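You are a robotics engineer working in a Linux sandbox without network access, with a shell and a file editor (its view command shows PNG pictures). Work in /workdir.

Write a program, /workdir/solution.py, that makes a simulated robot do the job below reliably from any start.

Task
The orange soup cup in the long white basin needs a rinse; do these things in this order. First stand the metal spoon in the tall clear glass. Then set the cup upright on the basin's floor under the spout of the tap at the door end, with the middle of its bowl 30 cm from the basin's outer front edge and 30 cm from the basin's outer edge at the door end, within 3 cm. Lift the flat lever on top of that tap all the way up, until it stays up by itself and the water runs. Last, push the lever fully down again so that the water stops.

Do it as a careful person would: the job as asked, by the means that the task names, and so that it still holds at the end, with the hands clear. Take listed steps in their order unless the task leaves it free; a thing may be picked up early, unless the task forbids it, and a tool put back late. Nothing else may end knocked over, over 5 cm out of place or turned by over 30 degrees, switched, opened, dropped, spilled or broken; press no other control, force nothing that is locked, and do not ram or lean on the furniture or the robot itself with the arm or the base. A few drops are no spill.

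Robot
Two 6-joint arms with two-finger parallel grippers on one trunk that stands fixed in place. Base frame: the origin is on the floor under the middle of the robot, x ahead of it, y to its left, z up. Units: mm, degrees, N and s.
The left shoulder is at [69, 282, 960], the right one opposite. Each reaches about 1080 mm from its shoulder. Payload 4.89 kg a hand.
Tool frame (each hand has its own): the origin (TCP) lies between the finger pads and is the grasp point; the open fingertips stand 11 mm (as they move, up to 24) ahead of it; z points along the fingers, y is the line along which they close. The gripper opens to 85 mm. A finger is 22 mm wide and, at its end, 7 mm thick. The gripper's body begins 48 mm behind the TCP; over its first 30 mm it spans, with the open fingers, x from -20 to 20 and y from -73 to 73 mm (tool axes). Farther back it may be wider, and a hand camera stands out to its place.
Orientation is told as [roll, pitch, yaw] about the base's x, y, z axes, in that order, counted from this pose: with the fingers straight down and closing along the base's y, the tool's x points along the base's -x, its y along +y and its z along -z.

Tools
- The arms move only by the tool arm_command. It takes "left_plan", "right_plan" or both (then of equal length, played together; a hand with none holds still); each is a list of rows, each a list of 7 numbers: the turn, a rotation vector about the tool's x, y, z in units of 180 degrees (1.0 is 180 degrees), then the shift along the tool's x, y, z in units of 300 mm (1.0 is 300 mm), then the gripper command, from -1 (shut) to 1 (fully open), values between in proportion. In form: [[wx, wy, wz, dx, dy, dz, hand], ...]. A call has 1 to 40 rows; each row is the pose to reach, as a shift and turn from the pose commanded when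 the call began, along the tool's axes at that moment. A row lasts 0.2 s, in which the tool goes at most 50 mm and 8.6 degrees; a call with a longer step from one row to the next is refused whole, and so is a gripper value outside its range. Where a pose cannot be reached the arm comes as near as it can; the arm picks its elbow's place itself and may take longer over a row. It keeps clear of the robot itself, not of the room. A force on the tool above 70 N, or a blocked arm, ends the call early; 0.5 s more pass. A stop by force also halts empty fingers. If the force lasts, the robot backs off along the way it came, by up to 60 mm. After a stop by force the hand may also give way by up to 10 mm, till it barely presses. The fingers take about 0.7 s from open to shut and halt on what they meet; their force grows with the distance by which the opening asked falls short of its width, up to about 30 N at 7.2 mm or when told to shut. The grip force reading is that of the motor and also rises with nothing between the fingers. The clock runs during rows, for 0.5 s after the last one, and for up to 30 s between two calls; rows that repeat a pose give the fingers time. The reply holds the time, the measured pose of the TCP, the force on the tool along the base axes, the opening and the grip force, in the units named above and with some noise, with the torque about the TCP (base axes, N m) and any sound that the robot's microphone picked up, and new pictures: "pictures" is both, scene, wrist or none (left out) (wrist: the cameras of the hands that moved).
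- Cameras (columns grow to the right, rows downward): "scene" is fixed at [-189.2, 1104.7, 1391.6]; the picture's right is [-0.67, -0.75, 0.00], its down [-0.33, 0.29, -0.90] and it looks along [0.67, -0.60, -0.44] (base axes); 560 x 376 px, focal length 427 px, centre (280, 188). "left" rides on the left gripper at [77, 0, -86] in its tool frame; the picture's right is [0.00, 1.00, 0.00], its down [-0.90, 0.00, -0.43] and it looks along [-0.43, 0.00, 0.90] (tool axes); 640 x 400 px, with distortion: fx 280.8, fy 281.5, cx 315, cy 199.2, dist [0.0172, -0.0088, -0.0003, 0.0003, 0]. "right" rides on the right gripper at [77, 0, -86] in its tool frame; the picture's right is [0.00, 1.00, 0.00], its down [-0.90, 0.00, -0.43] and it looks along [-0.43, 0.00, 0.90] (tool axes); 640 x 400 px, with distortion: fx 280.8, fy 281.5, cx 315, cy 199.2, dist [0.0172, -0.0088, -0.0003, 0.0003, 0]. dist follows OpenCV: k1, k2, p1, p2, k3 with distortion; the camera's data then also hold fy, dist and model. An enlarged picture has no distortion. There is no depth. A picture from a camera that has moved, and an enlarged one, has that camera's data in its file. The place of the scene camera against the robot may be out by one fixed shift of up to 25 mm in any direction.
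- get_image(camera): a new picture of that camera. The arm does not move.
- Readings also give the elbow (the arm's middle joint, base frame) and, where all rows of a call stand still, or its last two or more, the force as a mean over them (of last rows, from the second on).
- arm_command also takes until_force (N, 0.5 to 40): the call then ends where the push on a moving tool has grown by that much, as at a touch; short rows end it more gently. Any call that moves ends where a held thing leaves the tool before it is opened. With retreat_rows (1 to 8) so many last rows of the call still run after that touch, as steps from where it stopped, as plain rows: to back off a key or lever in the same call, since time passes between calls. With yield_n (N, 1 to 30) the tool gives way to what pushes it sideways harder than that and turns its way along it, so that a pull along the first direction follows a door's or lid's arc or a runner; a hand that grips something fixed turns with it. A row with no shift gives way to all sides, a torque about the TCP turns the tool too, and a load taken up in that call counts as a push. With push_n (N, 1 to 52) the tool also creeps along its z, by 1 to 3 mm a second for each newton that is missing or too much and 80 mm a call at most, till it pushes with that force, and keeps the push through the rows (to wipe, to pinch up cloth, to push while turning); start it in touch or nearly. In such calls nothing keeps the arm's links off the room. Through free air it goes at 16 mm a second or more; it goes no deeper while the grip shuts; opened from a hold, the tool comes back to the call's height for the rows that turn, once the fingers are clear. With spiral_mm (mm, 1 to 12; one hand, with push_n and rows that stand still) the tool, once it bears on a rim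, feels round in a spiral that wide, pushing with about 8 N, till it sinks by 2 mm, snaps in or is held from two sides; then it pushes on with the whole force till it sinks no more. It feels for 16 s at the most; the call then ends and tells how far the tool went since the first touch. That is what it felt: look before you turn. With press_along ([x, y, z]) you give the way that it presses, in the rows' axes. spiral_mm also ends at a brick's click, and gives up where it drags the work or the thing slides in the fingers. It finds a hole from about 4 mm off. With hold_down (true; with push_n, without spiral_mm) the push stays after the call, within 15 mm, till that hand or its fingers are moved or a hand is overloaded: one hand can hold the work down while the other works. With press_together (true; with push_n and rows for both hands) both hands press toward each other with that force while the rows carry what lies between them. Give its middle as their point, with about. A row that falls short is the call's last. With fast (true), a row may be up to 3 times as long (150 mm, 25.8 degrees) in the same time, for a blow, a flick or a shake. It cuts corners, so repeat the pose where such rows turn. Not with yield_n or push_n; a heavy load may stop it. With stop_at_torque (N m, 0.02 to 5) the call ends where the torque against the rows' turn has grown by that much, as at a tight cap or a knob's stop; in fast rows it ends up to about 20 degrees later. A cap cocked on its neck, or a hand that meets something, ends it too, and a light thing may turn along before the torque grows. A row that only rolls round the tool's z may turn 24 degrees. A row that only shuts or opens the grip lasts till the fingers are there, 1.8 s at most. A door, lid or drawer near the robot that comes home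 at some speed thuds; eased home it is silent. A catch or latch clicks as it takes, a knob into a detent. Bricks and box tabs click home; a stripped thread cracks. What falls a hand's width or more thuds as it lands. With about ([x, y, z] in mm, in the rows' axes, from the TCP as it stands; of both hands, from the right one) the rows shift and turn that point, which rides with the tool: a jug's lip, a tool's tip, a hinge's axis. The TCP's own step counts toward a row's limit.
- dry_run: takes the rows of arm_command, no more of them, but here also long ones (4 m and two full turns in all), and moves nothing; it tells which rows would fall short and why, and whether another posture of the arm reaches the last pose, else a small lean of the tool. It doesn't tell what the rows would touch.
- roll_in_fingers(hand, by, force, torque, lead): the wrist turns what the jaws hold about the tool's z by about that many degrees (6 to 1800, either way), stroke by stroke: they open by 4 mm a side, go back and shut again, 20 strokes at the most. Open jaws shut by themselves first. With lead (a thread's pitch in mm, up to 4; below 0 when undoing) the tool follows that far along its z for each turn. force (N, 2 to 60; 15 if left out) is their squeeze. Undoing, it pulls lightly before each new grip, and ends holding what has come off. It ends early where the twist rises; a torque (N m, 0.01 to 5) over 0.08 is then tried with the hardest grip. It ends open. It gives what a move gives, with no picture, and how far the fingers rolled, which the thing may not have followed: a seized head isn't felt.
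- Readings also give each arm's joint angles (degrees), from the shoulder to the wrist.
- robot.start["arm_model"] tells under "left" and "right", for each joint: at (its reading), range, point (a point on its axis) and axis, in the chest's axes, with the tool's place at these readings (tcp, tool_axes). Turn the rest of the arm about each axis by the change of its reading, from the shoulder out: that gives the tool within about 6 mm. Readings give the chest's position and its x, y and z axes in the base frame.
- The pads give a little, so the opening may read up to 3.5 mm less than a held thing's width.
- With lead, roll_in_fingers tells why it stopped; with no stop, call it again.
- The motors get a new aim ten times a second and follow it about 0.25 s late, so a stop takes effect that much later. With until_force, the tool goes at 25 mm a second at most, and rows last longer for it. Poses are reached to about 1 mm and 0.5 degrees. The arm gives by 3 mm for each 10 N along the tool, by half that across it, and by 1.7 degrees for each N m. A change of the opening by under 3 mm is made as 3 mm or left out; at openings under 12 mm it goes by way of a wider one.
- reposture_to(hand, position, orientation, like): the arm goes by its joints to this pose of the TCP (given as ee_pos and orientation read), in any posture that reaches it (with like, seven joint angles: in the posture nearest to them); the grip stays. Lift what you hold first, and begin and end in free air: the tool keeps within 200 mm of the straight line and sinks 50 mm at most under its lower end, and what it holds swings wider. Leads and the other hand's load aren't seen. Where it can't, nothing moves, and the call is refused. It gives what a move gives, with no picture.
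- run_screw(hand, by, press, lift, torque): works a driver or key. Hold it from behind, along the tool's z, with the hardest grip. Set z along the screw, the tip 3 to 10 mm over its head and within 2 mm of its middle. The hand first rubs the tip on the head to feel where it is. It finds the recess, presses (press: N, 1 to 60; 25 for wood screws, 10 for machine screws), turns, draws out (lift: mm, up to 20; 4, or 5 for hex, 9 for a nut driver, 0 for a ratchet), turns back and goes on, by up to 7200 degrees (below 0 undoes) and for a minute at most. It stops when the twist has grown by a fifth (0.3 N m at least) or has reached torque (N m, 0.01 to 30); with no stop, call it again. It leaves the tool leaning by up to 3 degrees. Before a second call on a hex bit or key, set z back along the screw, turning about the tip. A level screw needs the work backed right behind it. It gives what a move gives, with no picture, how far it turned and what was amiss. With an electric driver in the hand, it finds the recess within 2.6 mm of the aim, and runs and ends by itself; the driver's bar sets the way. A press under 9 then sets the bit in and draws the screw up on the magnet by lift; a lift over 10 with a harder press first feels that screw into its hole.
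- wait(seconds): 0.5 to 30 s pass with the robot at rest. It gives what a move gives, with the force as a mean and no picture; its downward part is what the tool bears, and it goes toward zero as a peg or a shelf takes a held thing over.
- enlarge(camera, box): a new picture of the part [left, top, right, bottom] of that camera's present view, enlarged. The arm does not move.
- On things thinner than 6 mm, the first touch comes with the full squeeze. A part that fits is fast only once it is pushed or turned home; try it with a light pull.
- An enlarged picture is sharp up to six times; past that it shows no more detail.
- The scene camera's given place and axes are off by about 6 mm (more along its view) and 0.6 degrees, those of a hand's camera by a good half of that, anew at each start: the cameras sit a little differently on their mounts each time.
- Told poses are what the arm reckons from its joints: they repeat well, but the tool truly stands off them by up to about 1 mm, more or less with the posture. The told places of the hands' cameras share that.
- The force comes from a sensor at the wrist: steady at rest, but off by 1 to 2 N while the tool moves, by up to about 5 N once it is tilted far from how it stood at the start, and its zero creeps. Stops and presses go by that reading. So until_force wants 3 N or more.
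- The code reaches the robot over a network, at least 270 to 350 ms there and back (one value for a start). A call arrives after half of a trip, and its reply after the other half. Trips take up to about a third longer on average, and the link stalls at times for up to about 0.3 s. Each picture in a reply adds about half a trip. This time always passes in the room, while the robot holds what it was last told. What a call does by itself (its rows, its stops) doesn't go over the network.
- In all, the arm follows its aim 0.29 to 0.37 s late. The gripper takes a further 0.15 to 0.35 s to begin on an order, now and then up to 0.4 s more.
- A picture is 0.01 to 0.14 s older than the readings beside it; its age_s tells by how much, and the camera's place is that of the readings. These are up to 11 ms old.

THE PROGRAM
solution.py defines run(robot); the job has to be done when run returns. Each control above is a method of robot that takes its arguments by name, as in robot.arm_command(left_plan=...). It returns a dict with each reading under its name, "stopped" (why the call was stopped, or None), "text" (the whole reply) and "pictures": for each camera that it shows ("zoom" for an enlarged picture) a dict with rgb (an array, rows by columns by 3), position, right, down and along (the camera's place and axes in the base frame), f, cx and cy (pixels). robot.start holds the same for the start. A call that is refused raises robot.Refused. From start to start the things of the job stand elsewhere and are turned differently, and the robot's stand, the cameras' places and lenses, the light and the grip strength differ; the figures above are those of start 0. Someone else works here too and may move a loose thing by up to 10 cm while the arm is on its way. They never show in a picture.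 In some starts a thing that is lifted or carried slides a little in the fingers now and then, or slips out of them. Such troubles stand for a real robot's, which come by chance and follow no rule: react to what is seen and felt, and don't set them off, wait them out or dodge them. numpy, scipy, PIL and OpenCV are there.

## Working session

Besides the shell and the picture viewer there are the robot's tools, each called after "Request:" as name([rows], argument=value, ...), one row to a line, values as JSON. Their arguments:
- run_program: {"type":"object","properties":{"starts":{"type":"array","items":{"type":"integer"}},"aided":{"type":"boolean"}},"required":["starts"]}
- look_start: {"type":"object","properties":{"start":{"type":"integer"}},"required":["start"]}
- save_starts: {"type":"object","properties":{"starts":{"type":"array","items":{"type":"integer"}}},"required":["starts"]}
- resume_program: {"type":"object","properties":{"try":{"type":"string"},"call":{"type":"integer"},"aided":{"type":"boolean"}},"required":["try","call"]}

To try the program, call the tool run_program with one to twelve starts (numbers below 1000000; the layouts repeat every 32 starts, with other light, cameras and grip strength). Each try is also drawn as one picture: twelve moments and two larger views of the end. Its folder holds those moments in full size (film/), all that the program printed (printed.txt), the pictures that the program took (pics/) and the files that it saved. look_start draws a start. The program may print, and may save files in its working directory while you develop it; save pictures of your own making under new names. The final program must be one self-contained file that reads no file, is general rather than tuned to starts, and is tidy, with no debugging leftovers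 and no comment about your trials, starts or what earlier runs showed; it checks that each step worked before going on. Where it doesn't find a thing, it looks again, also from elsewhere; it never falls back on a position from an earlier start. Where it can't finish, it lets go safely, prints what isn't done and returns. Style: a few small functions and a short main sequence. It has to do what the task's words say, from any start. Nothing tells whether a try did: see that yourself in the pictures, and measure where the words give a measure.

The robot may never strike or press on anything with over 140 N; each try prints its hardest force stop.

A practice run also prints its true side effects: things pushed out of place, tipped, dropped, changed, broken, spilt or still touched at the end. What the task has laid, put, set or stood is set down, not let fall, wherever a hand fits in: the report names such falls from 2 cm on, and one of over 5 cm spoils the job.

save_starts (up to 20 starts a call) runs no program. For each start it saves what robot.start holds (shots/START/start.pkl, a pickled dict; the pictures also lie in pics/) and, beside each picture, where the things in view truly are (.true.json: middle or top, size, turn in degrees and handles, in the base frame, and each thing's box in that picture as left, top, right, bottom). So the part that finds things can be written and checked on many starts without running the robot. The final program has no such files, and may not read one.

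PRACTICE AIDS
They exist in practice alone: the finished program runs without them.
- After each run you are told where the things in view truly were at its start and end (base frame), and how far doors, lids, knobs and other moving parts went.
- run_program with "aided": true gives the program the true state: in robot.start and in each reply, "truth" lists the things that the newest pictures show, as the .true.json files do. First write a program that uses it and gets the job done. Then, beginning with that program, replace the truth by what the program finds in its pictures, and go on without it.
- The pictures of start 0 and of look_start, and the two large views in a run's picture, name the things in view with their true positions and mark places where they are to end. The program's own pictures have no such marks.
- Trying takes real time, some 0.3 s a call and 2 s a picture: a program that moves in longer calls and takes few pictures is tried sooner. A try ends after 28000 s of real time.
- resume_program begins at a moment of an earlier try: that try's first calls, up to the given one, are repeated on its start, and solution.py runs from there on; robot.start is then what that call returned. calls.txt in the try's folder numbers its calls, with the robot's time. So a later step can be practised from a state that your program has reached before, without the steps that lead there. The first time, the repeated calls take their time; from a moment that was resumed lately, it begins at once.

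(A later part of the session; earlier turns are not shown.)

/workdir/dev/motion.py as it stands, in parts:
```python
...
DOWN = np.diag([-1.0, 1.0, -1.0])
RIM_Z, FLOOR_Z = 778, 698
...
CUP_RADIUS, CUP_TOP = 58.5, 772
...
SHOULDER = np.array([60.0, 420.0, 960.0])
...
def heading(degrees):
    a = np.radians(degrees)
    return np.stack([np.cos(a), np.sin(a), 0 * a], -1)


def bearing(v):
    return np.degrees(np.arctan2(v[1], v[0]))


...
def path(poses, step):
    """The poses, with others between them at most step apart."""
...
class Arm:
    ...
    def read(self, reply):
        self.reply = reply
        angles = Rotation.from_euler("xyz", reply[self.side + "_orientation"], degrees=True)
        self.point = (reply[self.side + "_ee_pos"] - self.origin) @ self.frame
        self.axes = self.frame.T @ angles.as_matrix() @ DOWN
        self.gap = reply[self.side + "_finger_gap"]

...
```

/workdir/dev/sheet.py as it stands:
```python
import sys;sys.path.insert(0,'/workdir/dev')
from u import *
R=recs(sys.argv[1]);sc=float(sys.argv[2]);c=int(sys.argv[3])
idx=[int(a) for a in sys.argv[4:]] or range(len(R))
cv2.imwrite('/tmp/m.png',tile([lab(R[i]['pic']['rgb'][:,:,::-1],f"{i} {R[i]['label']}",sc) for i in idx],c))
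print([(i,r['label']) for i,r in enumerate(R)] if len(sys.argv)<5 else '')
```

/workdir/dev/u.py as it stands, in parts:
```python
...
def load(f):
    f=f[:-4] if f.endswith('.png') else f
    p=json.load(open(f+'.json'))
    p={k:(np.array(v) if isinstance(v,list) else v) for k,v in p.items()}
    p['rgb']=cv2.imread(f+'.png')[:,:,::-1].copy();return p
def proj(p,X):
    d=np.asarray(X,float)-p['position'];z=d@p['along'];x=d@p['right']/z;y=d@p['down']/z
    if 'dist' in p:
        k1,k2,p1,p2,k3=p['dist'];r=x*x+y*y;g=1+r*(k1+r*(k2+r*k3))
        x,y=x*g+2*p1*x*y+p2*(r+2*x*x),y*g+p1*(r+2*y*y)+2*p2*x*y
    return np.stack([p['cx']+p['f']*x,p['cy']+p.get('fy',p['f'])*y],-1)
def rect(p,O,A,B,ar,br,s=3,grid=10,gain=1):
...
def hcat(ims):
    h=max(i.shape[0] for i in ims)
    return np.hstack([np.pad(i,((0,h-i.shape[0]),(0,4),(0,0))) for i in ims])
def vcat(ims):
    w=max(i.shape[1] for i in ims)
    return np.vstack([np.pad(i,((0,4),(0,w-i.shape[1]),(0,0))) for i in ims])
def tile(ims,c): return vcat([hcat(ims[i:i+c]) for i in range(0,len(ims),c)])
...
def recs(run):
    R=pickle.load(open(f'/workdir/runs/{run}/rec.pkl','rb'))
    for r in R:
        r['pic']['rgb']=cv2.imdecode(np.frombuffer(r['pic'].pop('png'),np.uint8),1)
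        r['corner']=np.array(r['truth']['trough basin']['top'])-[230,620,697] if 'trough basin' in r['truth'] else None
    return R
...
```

```bash
cd /workdir && python3 -c "
import sys;sys.path.insert(0,'dev')
from u import *
from motion import *
import pickle
st=pickle.load(open('shots/0/start.pkl','rb'))
for j in st['arm_model']['left']['joints'] if 'joints' in st['arm_model']['left'] else st['arm_model']['left'].items(): print(j)
print({k:v for k,v in st['arm_model']['left'].items() if k!='joints'})
J=[]
for s in (75,70,79,40,35,49,58,65):
  R=recs('008_start%d'%s)
  for r in R:
    q=r['reading'];ax=Rotation.from_euler('xyz',q['left_orientation'],degrees=True).as_matrix()@DOWN
    w=np.array(q['left_ee_pos'])-242*ax[:,2];reach=(w-SHOULDER)[:2]
    aside=heading(bearing(reach)+np.degrees(np.arcsin(134/np.hypot(*reach)))+90)
    J.append([np.degrees(np.arccos(-aside@ax[:,2])),*q['left_joint angles']])
J=np.array(J);print(np.abs(J[:,0]-J[:,6]).max(),np.std(J[:,0]-J[:,6]),J.min(0),J.max(0))
"
```

```text
('at', [-3.7, -11.02, 0.0, 86.3, 75.3, 89.98, -3.66])
('range', [[-170.0, 170.0], [-95.0, 112.0], [0.0, 0.0], [2.0, 164.0], [-66.0, 273.0], [-170.0, 170.0], [-175.0, 175.0]])
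('point', [[60.0, 420.0, 0.0], [68.9, 282.3, 0.0], [68.9, 282.3, 0.0], [-20.6, 407.8, 417.2], [357.7, 432.2, 516.8], [365.9, 305.5, 516.8], [465.7, 311.9, 416.8]])
('axis', [[0.0, 0.0, -1.0], [-0.0645, 0.9979, 0.0], [0.0, 0.0, 0.0], [-0.0645, 0.9979, 0.0], [0.0645, -0.9979, 0.0], [0.9979, 0.0645, 0.0003], [-0.0003, 0.0004, 1.0]])
('slides', [False, False, False, False, False, False, False])
('tcp', [465.8, 311.8, 274.7])
('tool_axes', [[-1.0, -0.0007, -0.0003], [-0.0007, 1.0, -0.0004], [0.0003, -0.0004, -1.0]])
{'at': [-3.7, -11.02, 0.0, 86.3, 75.3, 89.98, -3.66], 'range': [[-170.0, 170.0], [-95.0, 112.0], [0.0, 0.0], [2.0, 164.0], [-66.0, 273.0], [-170.0, 170.0], [-175.0, 175.0]], 'point': [[60.0, 420.0, 0.0], [68.9, 282.3, 0.0], [68.9, 282.3, 0.0], [-20.6, 407.8, 417.2], [357.7, 432.2, 516.8], [365.9, 305.5, 516.8], [465.7, 311.9, 416.8]], 'axis': [[0.0, 0.0, -1.0], [-0.0645, 0.9979, 0.0], [0.0, 0.0, 0.0], [-0.0645, 0.9979, 0.0], [0.0645, -0.9979, 0.0], [0.9979, 0.0645, 0.0003], [-0.0003, 0.0004, 1.0]], 'slides': [False, False, False, False, False, False, False], 'tcp': [465.8, 311.8, 274.7], 'tool_axes': [[-1.0, -0.0007, -0.0003], [-0.0007, 1.0, -0.0004], [0.0003, -0.0004, -1.0]]}
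0.11733518418103017 0.047673038947795635 [ 83.57208738  14.4         -0.4          0.          61.1
  56.          83.5        -77.        ] [165.04387957  60.1         48.5          0.         128.
 204.         165.         138.5       ]
```

```bash
cd /workdir && python3 dev/sheet.py 008_start35 0.5 5
```

```text
[(0, 'basin'), (1, 'fingers'), (2, 'glass'), (3, 'glass'), (4, 'floor'), (5, 'floor'), (6, 'floor'), (7, 'spoon'), (8, 'spoon'), (9, 'spoon'), (10, 'held'), (11, 'held'), (12, 'glass2'), (13, 'glass2'), (14, 'glass3'), (15, 'glass4'), (16, 'glass5'), (17, 'inglass'), (18, 'inglass'), (19, 'cup'), (20, 'cup2'), (21, 'cup3'), (22, 'cup'), (23, 'leverA0'), (24, 'leverB0'), (25, 'leverB1'), (26, 'leverA1'), (27, 'leverA2'), (28, 'leverB2')]
```

View /tmp/m.png

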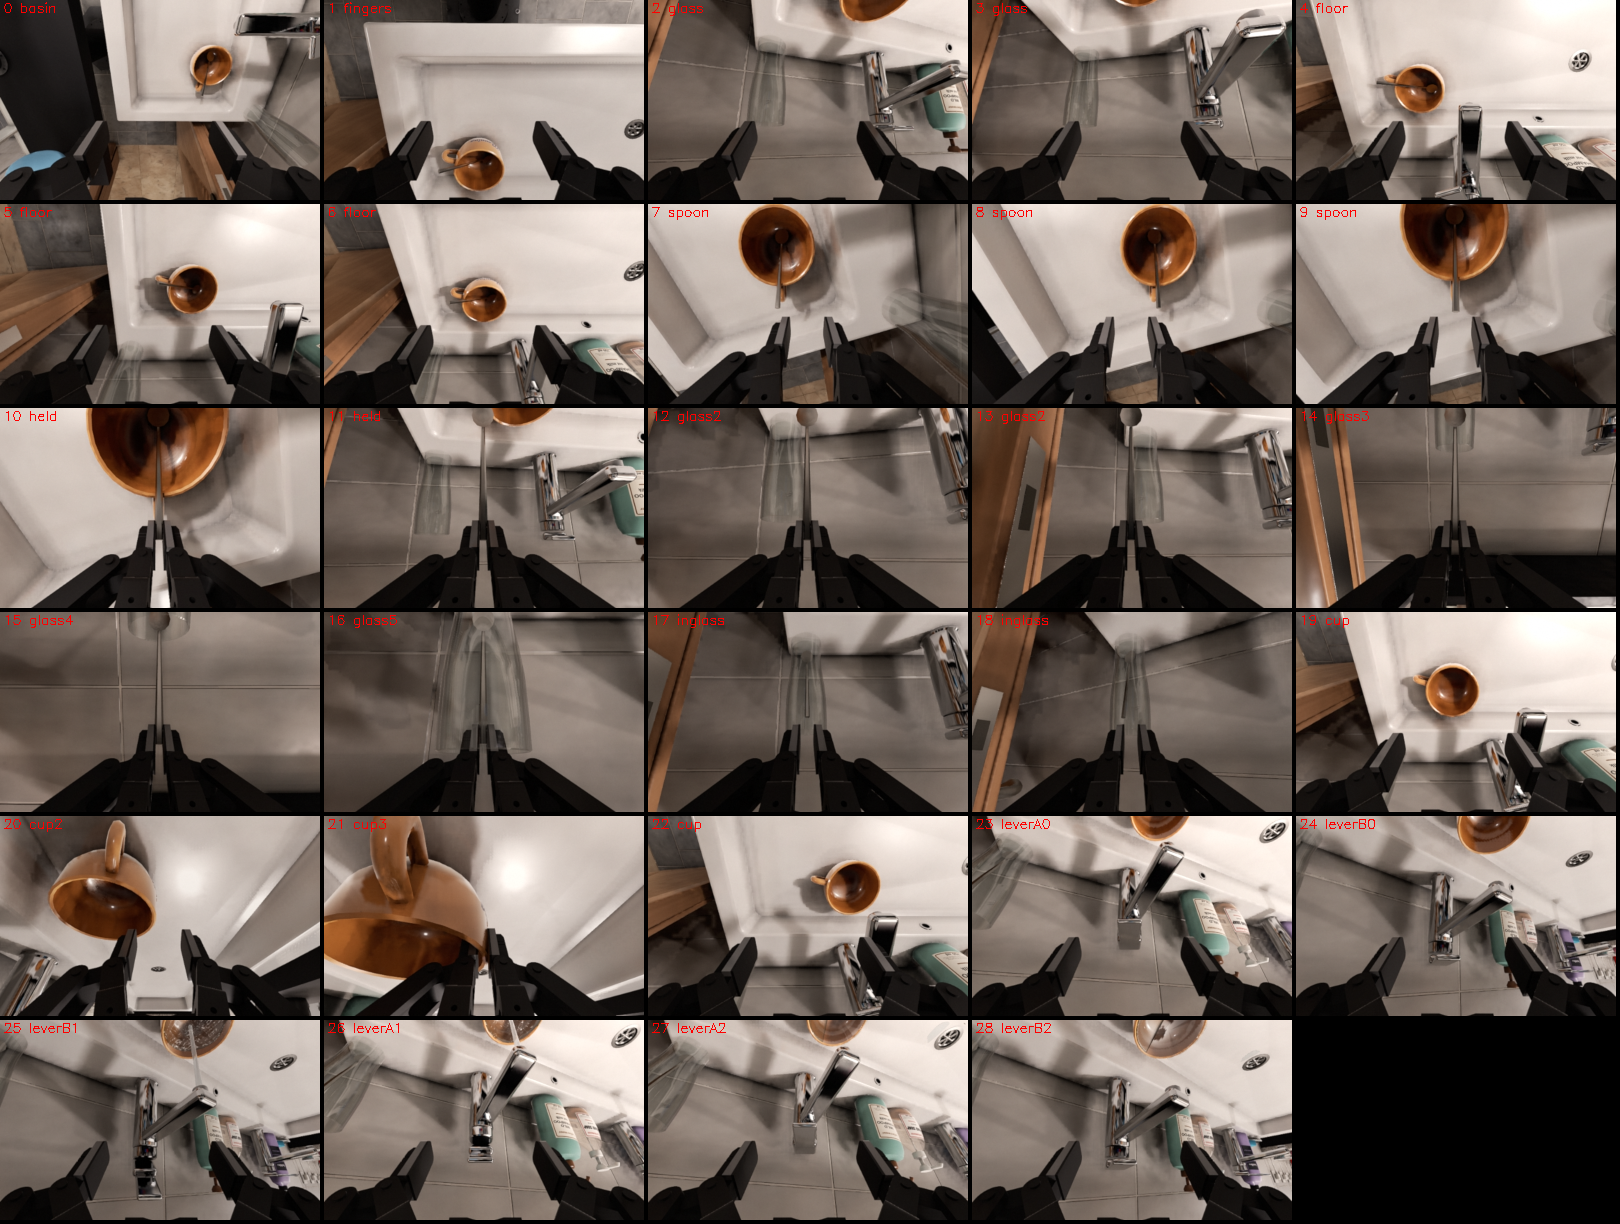

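```bash
cd /workdir && cat > dev/data.py <<'E'
# loads the recorded runs with pictures converted to the true room frame
import sys;sys.path.insert(0,'/workdir/dev')
from u import *
import os
def load_run(run,room=True):
    R=recs(run);c=[r['corner'] for r in R if r['corner'] is not None][0]
    for r in R:
        r['corner']=c;r['run']=run
        p=r['pic']
        for k in p: 
            if isinstance(p[k],list): p[k]=np.array(p[k],float)
        if room: p['position']=p['position']-c
    return R
RUNS=['008_start%d'%s for s in (35,40,49,58,65,70,75,79)]
def crop(r,Xc,half,sc):
    p=r['pic'];u,v=proj(p,Xc);im=cv2.getRectSubPix(p['rgb'][:,:,::-1].copy(),(2*half,2*half),(float(u),float(v)))
    return cv2.resize(im,None,fx=sc,fy=sc,interpolation=cv2.INTER_CUBIC)
E
python3 -c "
import sys;sys.path.insert(0,'dev')
from data import *
rows=[]
for run in RUNS:
  R=load_run(run)
  rows.append(vcat([crop(R[i],[305,175,772],h,200/2/h) for i,h in ((4,75),(5,75),(6,75),(7,110),(9,125))]))
cv2.imwrite('/tmp/m.png',hcat(rows));print(R[0]['pic'].keys())
"
```

```text
dict_keys(['position', 'right', 'down', 'along', 'f', 'cx', 'cy', 'fy', 'dist', 'model', 'age_s', 'rgb'])
```

View /tmp/m.png

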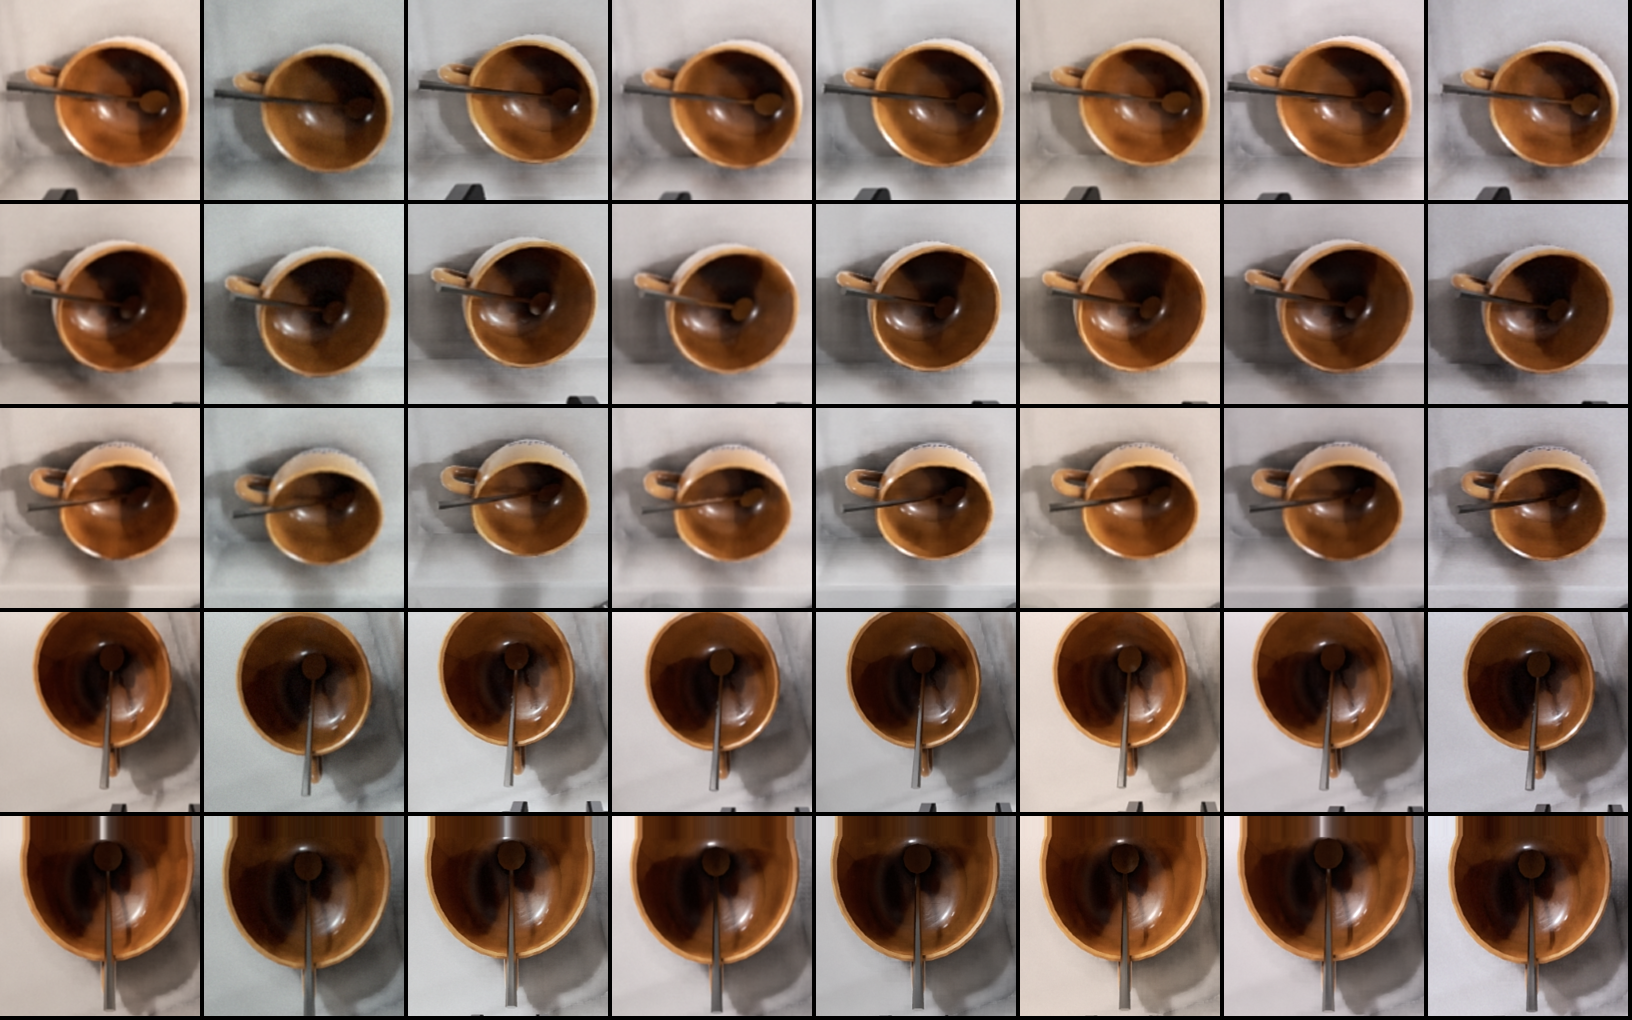

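```bash
cd /workdir && python3 -c "
import sys;sys.path.insert(0,'dev')
from data import *
from motion import *
rows=[]
for run in RUNS[:6]:
  R=load_run(run,False);r=R[1];p=r['pic'];q=r['reading'];ax=Rotation.from_euler('xyz',q['left_orientation'],degrees=True).as_matrix()@DOWN
  print(p['f'],p['fy'],p['cx'],p['cy'],((p['position']-q['left_ee_pos'])@ax).round(1),(p['along']@ax).round(3),q['left_finger_gap'])
  ims=[]
  for x0 in (130,400):
    im=p['rgb'][220:340,x0:x0+100,::-1];im=(255*(im/255.)**.5).astype(np.uint8);im=cv2.resize(im,None,fx=4,fy=4,interpolation=cv2.INTER_CUBIC)
    for s in (-1,1):
      for pt in [(11,42.5,11),(-11,42.5,11),(11,49.5,11),(-11,49.5,11),(11,42.5,-26),(-11,42.5,-26)]:
        u,v=(proj(p,q['left_ee_pos']+ax@(np.array(pt)*[1,s,1]))-[x0,220])*4;cv2.circle(im,(int(u),int(v)),3,(0,0,255),-1)
    ims.append(im)
  rows.append(hcat(ims))
cv2.imwrite('/tmp/m.png',tile(rows,2))
"
```

```text
280.8 281.5 315.0 199.2 [ 76.4  -0.6 -87.3] [-0.432 -0.001  0.902] 85.2
280.8 281.5 315.0 199.2 [ 77.1  -0.6 -87.5] [-0.432 -0.002  0.902] 85.1
280.8 281.5 315.0 199.2 [ 77.3   0.  -86.9] [-0.431  0.002  0.902] 85.1
280.8 281.5 315.0 199.2 [ 76.9  -0.5 -87.2] [-0.43  -0.     0.903] 85.1
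280.8 281.5 315.0 199.2 [ 76.3  -0.2 -87.5] [-0.43  -0.     0.903] 85.1
280.8 281.5 315.0 199.2 [ 76.5   0.7 -87.5] [-0.43   0.     0.903] 85.1
```

View /tmp/m.png

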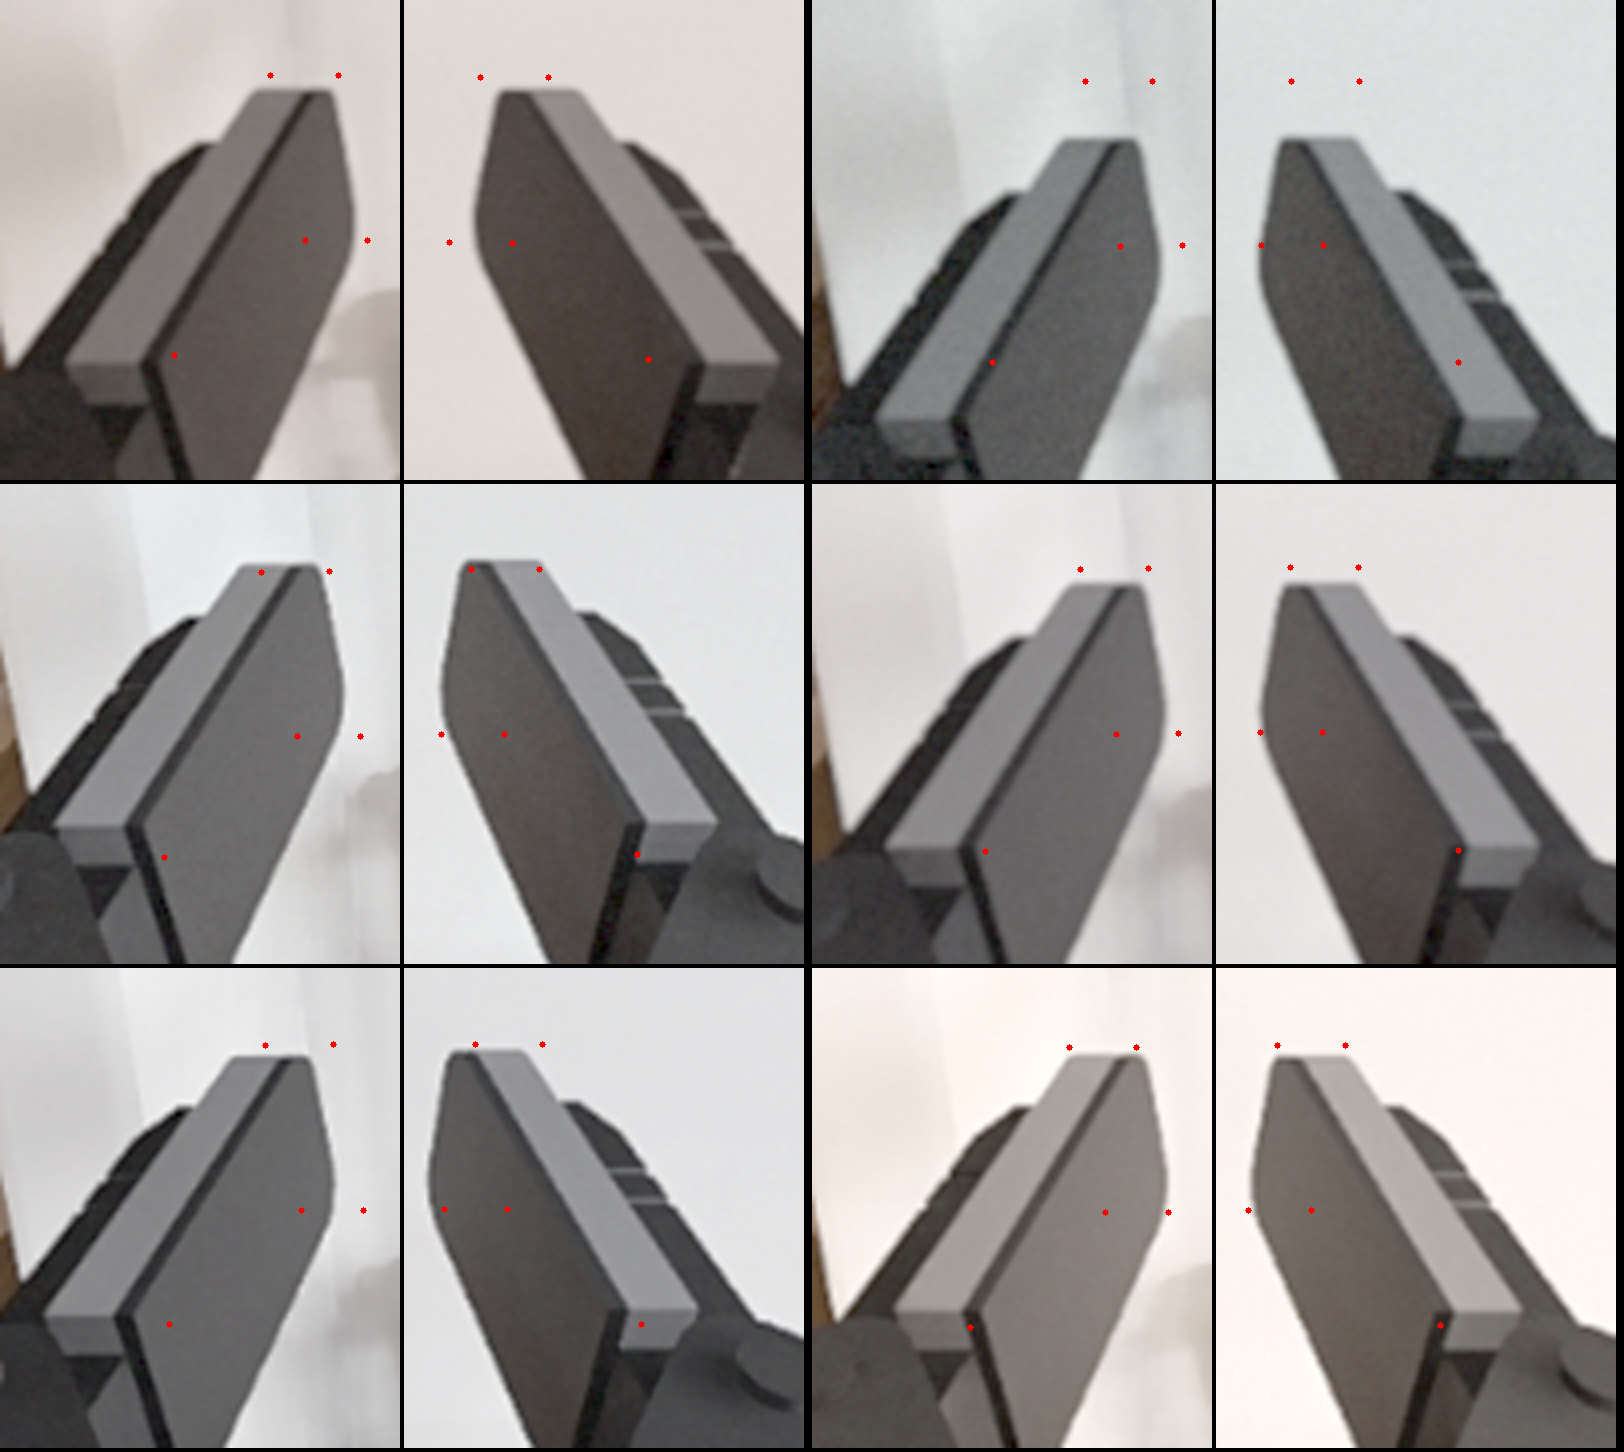

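```bash
cd /workdir && python3 -c "
import sys;sys.path.insert(0,'dev')
from data import *
rows=[]
for run in RUNS:
  R=load_run(run);ims=[]
  for i in (2,3,12):
    r=R[i];p=r['pic'];G=np.array(r['truth']['tall glass']['centre'])-r['corner'];G[2]=0
    d=G-p['position'];d[2]=0;d/=np.linalg.norm(d);A=np.array([d[1],-d[0],0])
    im=rect(p,G,A,[0,0,1],(-65,65),(760,1000),1.5,0).astype(np.float32)
    if i==2: print(run,G)
    g=np.log(cv2.GaussianBlur(im,(0,0),1.5)+8);t=g[...,1]-g[...,2]*.6-g[...,0]*.4;t=np.clip((t-np.median(t))*1800+100,0,255).astype(np.uint8)
    im=np.clip(im*110/np.median(im),0,255).astype(np.uint8)
    ims+=[im]+([cv2.cvtColor(t,cv2.COLOR_GRAY2BGR)] if i==3 else [])
  rows.append(vcat(ims))
cv2.imwrite('/tmp/m.png',hcat(rows))
"
```

```text
008_start35 [482.  39.   0.]
008_start40 [455. 239.   0.]
008_start49 [448.  35.   0.]
008_start58 [446. 120.   0.]
008_start65 [471. 165.   0.]
008_start70 [452.  69.   0.]
008_start75 [456. 220.   0.]
008_start79 [470.  97.   0.]
```

View /tmp/m.png

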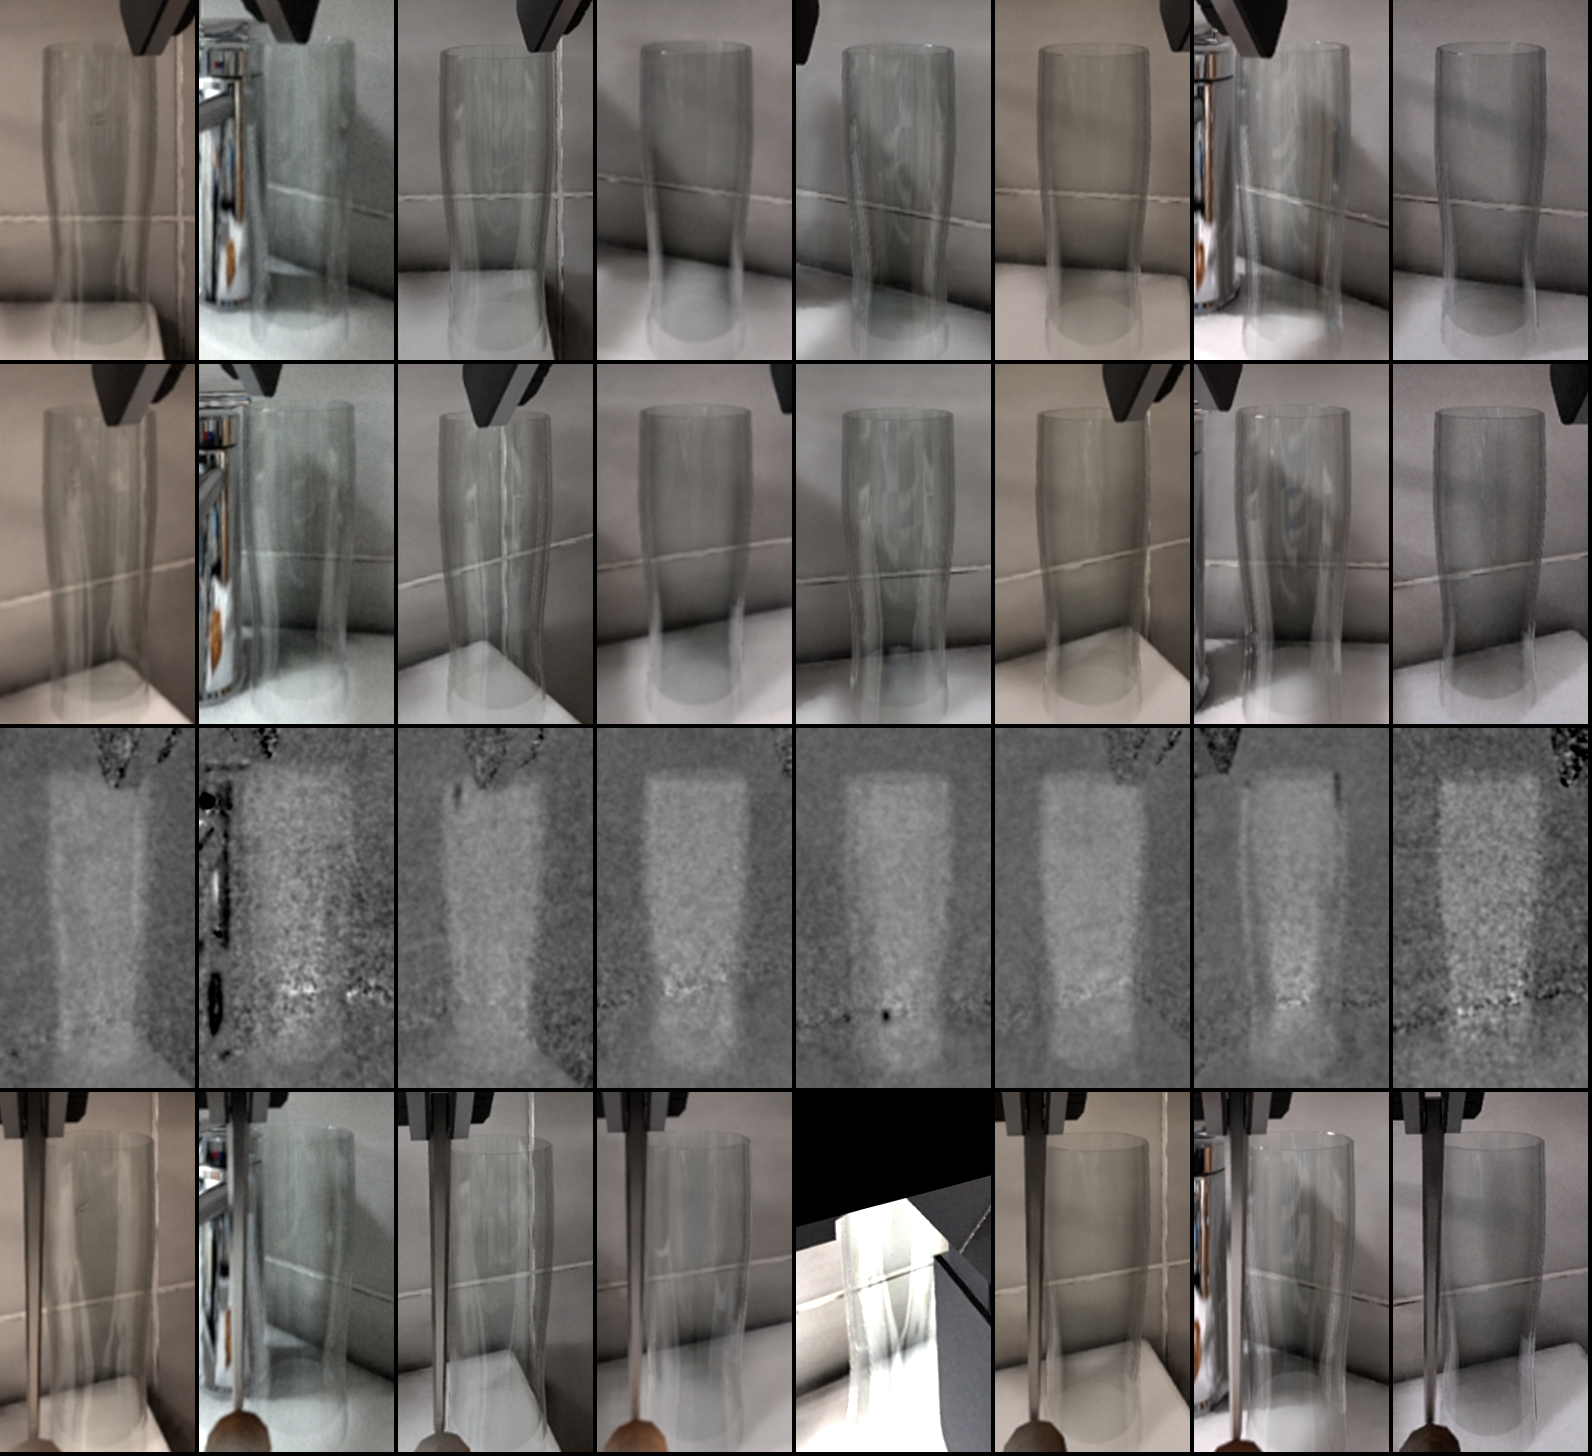

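```bash
cd /workdir && cat > dev/vision.py <<'E'


BRIGHT, GREEN, ORANGE = np.array([[1 / 3, 1 / 3, 1 / 3], [-0.6, 1, -0.4], [1, 0, -1]])
LENS = np.array([77.0, 0.0, -87.0])


class View:
    """A picture of the hand's camera, in logarithmic colour, with the camera's place and axes."""

    def __init__(self, picture, place, axes, gap=None):
        self.picture, self.place, self.axes = picture, place, axes
        self.colour = np.log(cv2.GaussianBlur(picture["rgb"].astype(np.float32), (0, 0), 0.7) + 12)
        if gap is not None:
            rows, columns = np.indices(self.colour.shape[:2])
            aside = abs(columns - picture["cx"]) - 1.15 * gap
            self.colour[(rows > np.interp(gap, [0, 85], [212, 226]) + 0.5 * np.maximum(aside - 45, 0)) & (aside > -14)] = np.nan

    def sample(self, points):
        """The colours at these points; NaN where they are out of sight."""
        p = self.picture
        local = (points - self.place) @ self.axes
        flat = local[..., :2] / np.maximum(local[..., 2:], 1)
        square = np.minimum((flat ** 2).sum(-1, keepdims=True), 3)
        pixels = flat * (1 + square * (p["dist"][0] + square * p["dist"][1])) * [p["f"], p["fy"]] + [p["cx"] - 0.5, p["cy"] - 0.5]
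        pixels = pixels.astype(np.float32).reshape(-1, points.shape[-2], 2)
        return cv2.remap(self.colour, pixels, None, cv2.INTER_LINEAR, borderValue=[np.nan] * 3).reshape(points.shape)

    def step(self, points, inward):
        """The change of colour across an edge, from outside to inside."""
        return self.sample(points + inward) - self.sample(points - inward)


def agreement(values, scale):
    """Mean of the values, each saturating at about the scale; what is out of sight adds nothing."""
    return np.nan_to_num(np.tanh(values / scale)).mean(-1)


def grid(*axes):
    return np.stack(np.meshgrid(*axes, indexing="ij"), -1).reshape(-1, len(axes))


def best_of(score, guesses):
    values = np.concatenate([score(part) for part in np.array_split(guesses, len(guesses) // 2000 + 1)])
    return guesses[values.argmax()], values.max()


def refine(score, guess, steps):
    """Climb from a guess to the best score nearby, in ever smaller steps."""
    around = grid(*[[0, -1, 1]] * len(steps)) * steps
    for shrink in np.geomspace(1, 0.08, 12):
        guess, value = best_of(score, guess + shrink * around)
    return guess, value


def fit_basin(views):
    """The basin's outer front corner at the door end, as (x, y, yaw), and how well it fits."""
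    along = np.linspace(15, 235, 23)[:, None]

    def score(guesses, width=2):
        corner = guesses[:, None] * [1, 1, 0] + RIM_Z * Z
        a, b = heading(guesses[:, 2:]), heading(guesses[:, 2:] + 90)
        return np.mean([agreement(view.step(corner + along * edge, width * inward) @ BRIGHT, 1.2)
                        for view in views for edge, inward in ((a, b), (b, a))], 0)

    guess, _ = best_of(lambda g: score(g, 7), grid(np.arange(80, 340, 7), np.arange(-320, -20, 7), np.arange(-12, 13, 3)))
    return refine(score, guess, [3, 3, 1])


FINGER_EDGES = [((11, 43.5, 10.5), (11, 49, 10.5), -Z), ((9, 43, 10.5), (-7, 43, 10.5), Y),
                ((-11, 43, 5), (-11, 43, -12), Y), ((11, 50, 9), (11, 50, 4), -Y)]


def fit_lens(view, mount):
    points = np.vstack([np.linspace(a, b, 8) * [1, side, 1] for a, b, _ in FINGER_EDGES for side in (-1, 1)])
    inward = np.vstack([[way * [1, side, 1]] * 8 for _, _, way in FINGER_EDGES for side in (-1, 1)])

    def score(shifts, width=0.6):
        return agreement(-view.step(view.place + (points - LENS - shifts[:, None]) @ mount.T, width * inward @ mount.T) @ BRIGHT, 1)

    guess, _ = best_of(lambda g: score(g, 1.5), grid(*[np.arange(-12, 13, 1.5)] * 3))
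    return refine(score, guess, [0.7, 0.7, 0.7])


def fit_cup(views):
    ring = heading(np.arange(0, 360, 8))

    def score(guesses, width=1.5):
        rim = np.insert(guesses, 2, CUP_TOP, 1)[:, None] + CUP_RADIUS * ring
        return np.mean([agreement(view.step(rim, -width * ring) @ ORANGE, 0.6) for view in views], 0)

    guess, _ = best_of(lambda g: score(g, 5), grid(np.arange(110, 370, 5), np.arange(100, 450, 5)))
    return refine(score, guess, [2, 2])
E
cat > dev/t1.py <<'E'
import sys;sys.path.insert(0,'/workdir/dev')
from data import *
exec(open('/workdir/dev/motion.py').read());exec(open('/workdir/dev/vision.py').read())
CAM=np.array([[0,1,0],[-0.902,0,-0.431],[-0.431,0,0.902]]).T
def mk(r,shift=np.zeros(3),mask=True,off=0):
    p=r['pic'];A=np.stack([p['right'],p['down'],p['along']],1);m=A@CAM.T
    v=View(p,p['position']+off+m@shift,A,r['reading']['left_finger_gap'] if mask else None);v.mount=m;return v
def lens(R):
    v=mk(R[1],mask=False);return fit_lens(v,v.mount)
np.set_printoptions(precision=2,suppress=True,linewidth=200)
E
cat > /tmp/a.py <<'E'
exec(open('/workdir/dev/t1.py').read())
import time
for run in RUNS:
    R=load_run(run);c=R[0]['corner'];sh,val=lens(R);print(run,'lens',sh,round(val,2))
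    for s in (0*sh,sh):
        t=time.time();b0=fit_basin([mk(R[0],s,off=c)]);b1=fit_basin([mk(R[1],s,off=c)]);b2=fit_basin([mk(R[i],s,off=c) for i in (0,1)])
        cups=[fit_cup([mk(R[i],s)]) for i in (4,5,6,7,8)]
        print('   basin',*[(b[0]-c).round(1) for b in (b0,b1,b2)],round(b0[1],2),round(b1[1],2),'cup',*[(k[0]-[309.5,196]).round(1) for k in cups],np.array([k[1] for k in cups]))
E
python3 /tmp/a.py
```

```text
008_start35 lens [-1.78 -1.44  2.75] 0.57
   basin [ 2.7  0.8 -0. ] [-1.1 -3.1 -0.4] [ 0.2 -2.5 -0.2] 0.55 0.65 cup [2.2 0.5] [ 6.  -2.8] [ 7.7 -2.5] [6.  3.9] [7.  1.7] [0.49 0.52 0.41 0.6  0.59]
   basin [2.5 0.7 0.1] [ 1.3 -2.8 -0.2] [ 1.9 -2.   0. ] 0.56 0.63 cup [3.5 0.3] [ 6.2 -5.2] [ 8.4 -4.5] [ 9.1 -1.2] [ 8.8 -1.8] [0.47 0.52 0.4  0.63 0.61]
008_start40 lens [4.83 0.47 2.09] 0.57
   basin [ 1.2 -6.1  0. ] [-5.7  5.2 -3.2] [ 0.3  0.7 -1.4] 0.63 0.37 cup [8.9 1.9] [11.2 -3.3] [14.3 -2.1] [ 3.1 -0.7] [ 5.3 -6.8] [0.45 0.5  0.42 0.52 0.61]
   basin [ 2.7 -0.  -0. ] [ 3.  -0.1  0.2] [ 2.8 -0.   0.1] 0.63 0.55 cup [ 4.6 -3.9] [ 4.7 -3.8] [ 8.6 -1.4] [ 6.5 -2.2] [ 6.7 -2.2] [0.47 0.5  0.41 0.59 0.6 ]
008_start49 lens [-0.9   1.08 -0.42] 0.56
   basin [5.4 7.  0.5] [0.1 2.  0.3] [0.5 8.2 0. ] 0.57 0.61 cup [0.5 4. ] [-1.5  4. ] [-0.3 -2.1] [6.3 2. ] [6.9 2.6] [0.43 0.42 0.41 0.61 0.62]
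   basin [6.3 5.7 0.5] [0.9 2.8 0.2] [1.6 3.9 0.1] 0.56 0.61 cup [1.5 5. ] [ 2.6 -0.1] [ 0.8 -1. ] [7.1 0.8] [7.8 1.2] [0.43 0.52 0.41 0.61 0.62]
008_start58 lens [ 1.39  0.06 -0.09] 0.55
   basin [ 1.3  0.  -0.1] [-6.8  1.6 -0.5] [ 3.   0.1 -0. ] 0.61 0.39 cup [ 6.9 -3.2] [ 7.3 -2.1] [ 3.8 -2.8] [ 5.9 -2.8] [ 5.2 -2.9] [0.45 0.47 0.37 0.59 0.59]
   basin [ 1.6  1.2 -0.1] [3.4 0.7 0.2] [ 2.   1.3 -0.2] 0.61 0.51 cup [ 5.7 -3.2] [ 6.1 -1.9] [ 9.1 -0.4] [ 6.2 -1.7] [ 5.9 -1.5] [0.45 0.46 0.39 0.6  0.59]
008_start65 lens [-0.09  2.2  -0.83] 0.58
   basin [0.8 1.4 0.2] [ 5.3 -1.1  0.6] [3.  0.3 0.4] 0.67 0.57 cup [3.8 1.2] [ 5.  -4.2] [ 8.1 -2.9] [ 4.1 -0.2] [4.1 0.6] [0.46 0.53 0.42 0.6  0.6 ]
   basin [2.4 1.  0.1] [-6.3  1.9 -0.1] [3.4 1.1 0.1] 0.67 0.43 cup [ 5.7 -3.4] [ 5.5 -2.2] [ 4.1 -3.6] [ 6.2 -1.2] [ 6.  -0.5] [0.52 0.53 0.43 0.61 0.61]
008_start70 lens [ 1.12  0.5  -1.94] 0.52
   basin [ 2.3  3.6 -0.3] [ 1.8  2.8 -0.2] [ 1.9  2.9 -0.3] 0.62 0.61 cup [ 5.5 -3.3] [ 5.5 -2.5] [ 8.5 -1.2] [ 7.4 -0.3] [6.6 0. ] [0.46 0.49 0.42 0.6  0.55]
   basin [ 2.   3.8 -0.3] [ 1.   1.3 -0. ] [ 1.7  1.7 -0. ] 0.62 0.61 cup [ 7.7 -0.6] [ 7.1 -0.7] [ 7.9 -1. ] [5.3 6. ] [5.1 5.6] [0.45 0.49 0.43 0.51 0.49]
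008_start75 lens [-2.79  0.99  5.96] 0.6
   basin [-1.2  0.7 -0.3] [ 0.  -6.5  0.2] [-0.8 -5.8 -0.1] 0.65 0.58 cup [ 6.7 -1.3] [ 6.7 -1.1] [6.8 0.7] [2.5 4.3] [5.1 3.6] [0.52 0.51 0.46 0.6  0.63]
   basin [ 2.8  1.1 -0.2] [ 3.4 -0.7  0.3] [ 2.5  0.3 -0. ] 0.66 0.58 cup [ 3.9 -4.3] [ 6.9 -1.5] [ 8.4 -1.3] [ 7.7 -1.7] [ 8.3 -1.5] [0.5  0.52 0.41 0.61 0.61]
008_start79 lens [ 3.23  1.15 -5.04] 0.55
   basin [ 3.7  1.1 -0.4] [7.7 4.4 0.5] [ 4.3  5.4 -0.5] 0.57 0.55 cup [4.2 5. ] [ 7.7 -1.9] [ 1.8 -1.4] [ 5.7 -2.1] [ 3.9 -1.7] [0.4  0.53 0.39 0.7  0.66]
   basin [ 2.8  1.4 -0.4] [4.1 1.9 0.4] [ 3.1  2.  -0.1] 0.56 0.56 cup [3.1 4.1] [3.3 3.9] [8.8 0.5] [ 7.1 -1.9] [ 6.4 -2.1] [0.46 0.47 0.44 0.61 0.61]
```

```bash
cd /workdir && cat > /tmp/a.py <<'E'
exec(open('/workdir/dev/t1.py').read())
rows=[]
for run in RUNS[3:5]:
    R=load_run(run);sh,val=lens(R);ims=[]
    for i in (4,5,6,7):
        v=mk(R[i],sh);p=dict(R[i]['pic'],position=v.place)
        im=rect(p,[0,0,772],X,Y,(245,380),(130,265),3,0);cv2.circle(im,(int((309.5-245)*3),int((265-196)*3)),int(58.5*3),(255,0,0),1);ims.append(im)
    rows.append(hcat(ims))
    ims=[]
    for i in (0,1):
        v=mk(R[i],sh);p=dict(R[i]['pic'],position=v.place)
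        im=rect(p,[0,0,778],X,Y,(-30,240),(-30,100),3,0);cv2.line(im,(90,0),(90,999),(255,0,0),1);cv2.line(im,(0,300),(999,300),(255,0,0),1);ims.append(im)
    rows.append(hcat(ims));print(R[4]['truth']['soup cup'],R[0]['corner'])
cv2.imwrite('/tmp/m.png',vcat(rows))
E
python3 /tmp/a.py
```

```text
{'name': 'soup cup', 'centre': [489.0, 9.0, 736.0], 'size': [157.0, 117.0, 72.0], 'yaw': -108.0, 'tilt': 1, 'foot_top_z': [699.0, 774.0]} [ 180. -170.    0.]
{'name': 'soup cup', 'centre': [489.0, 9.0, 736.0], 'size': [157.0, 117.0, 72.0], 'yaw': -108.0, 'tilt': 1, 'foot_top_z': [699.0, 774.0]} [ 180. -170.    0.]
```

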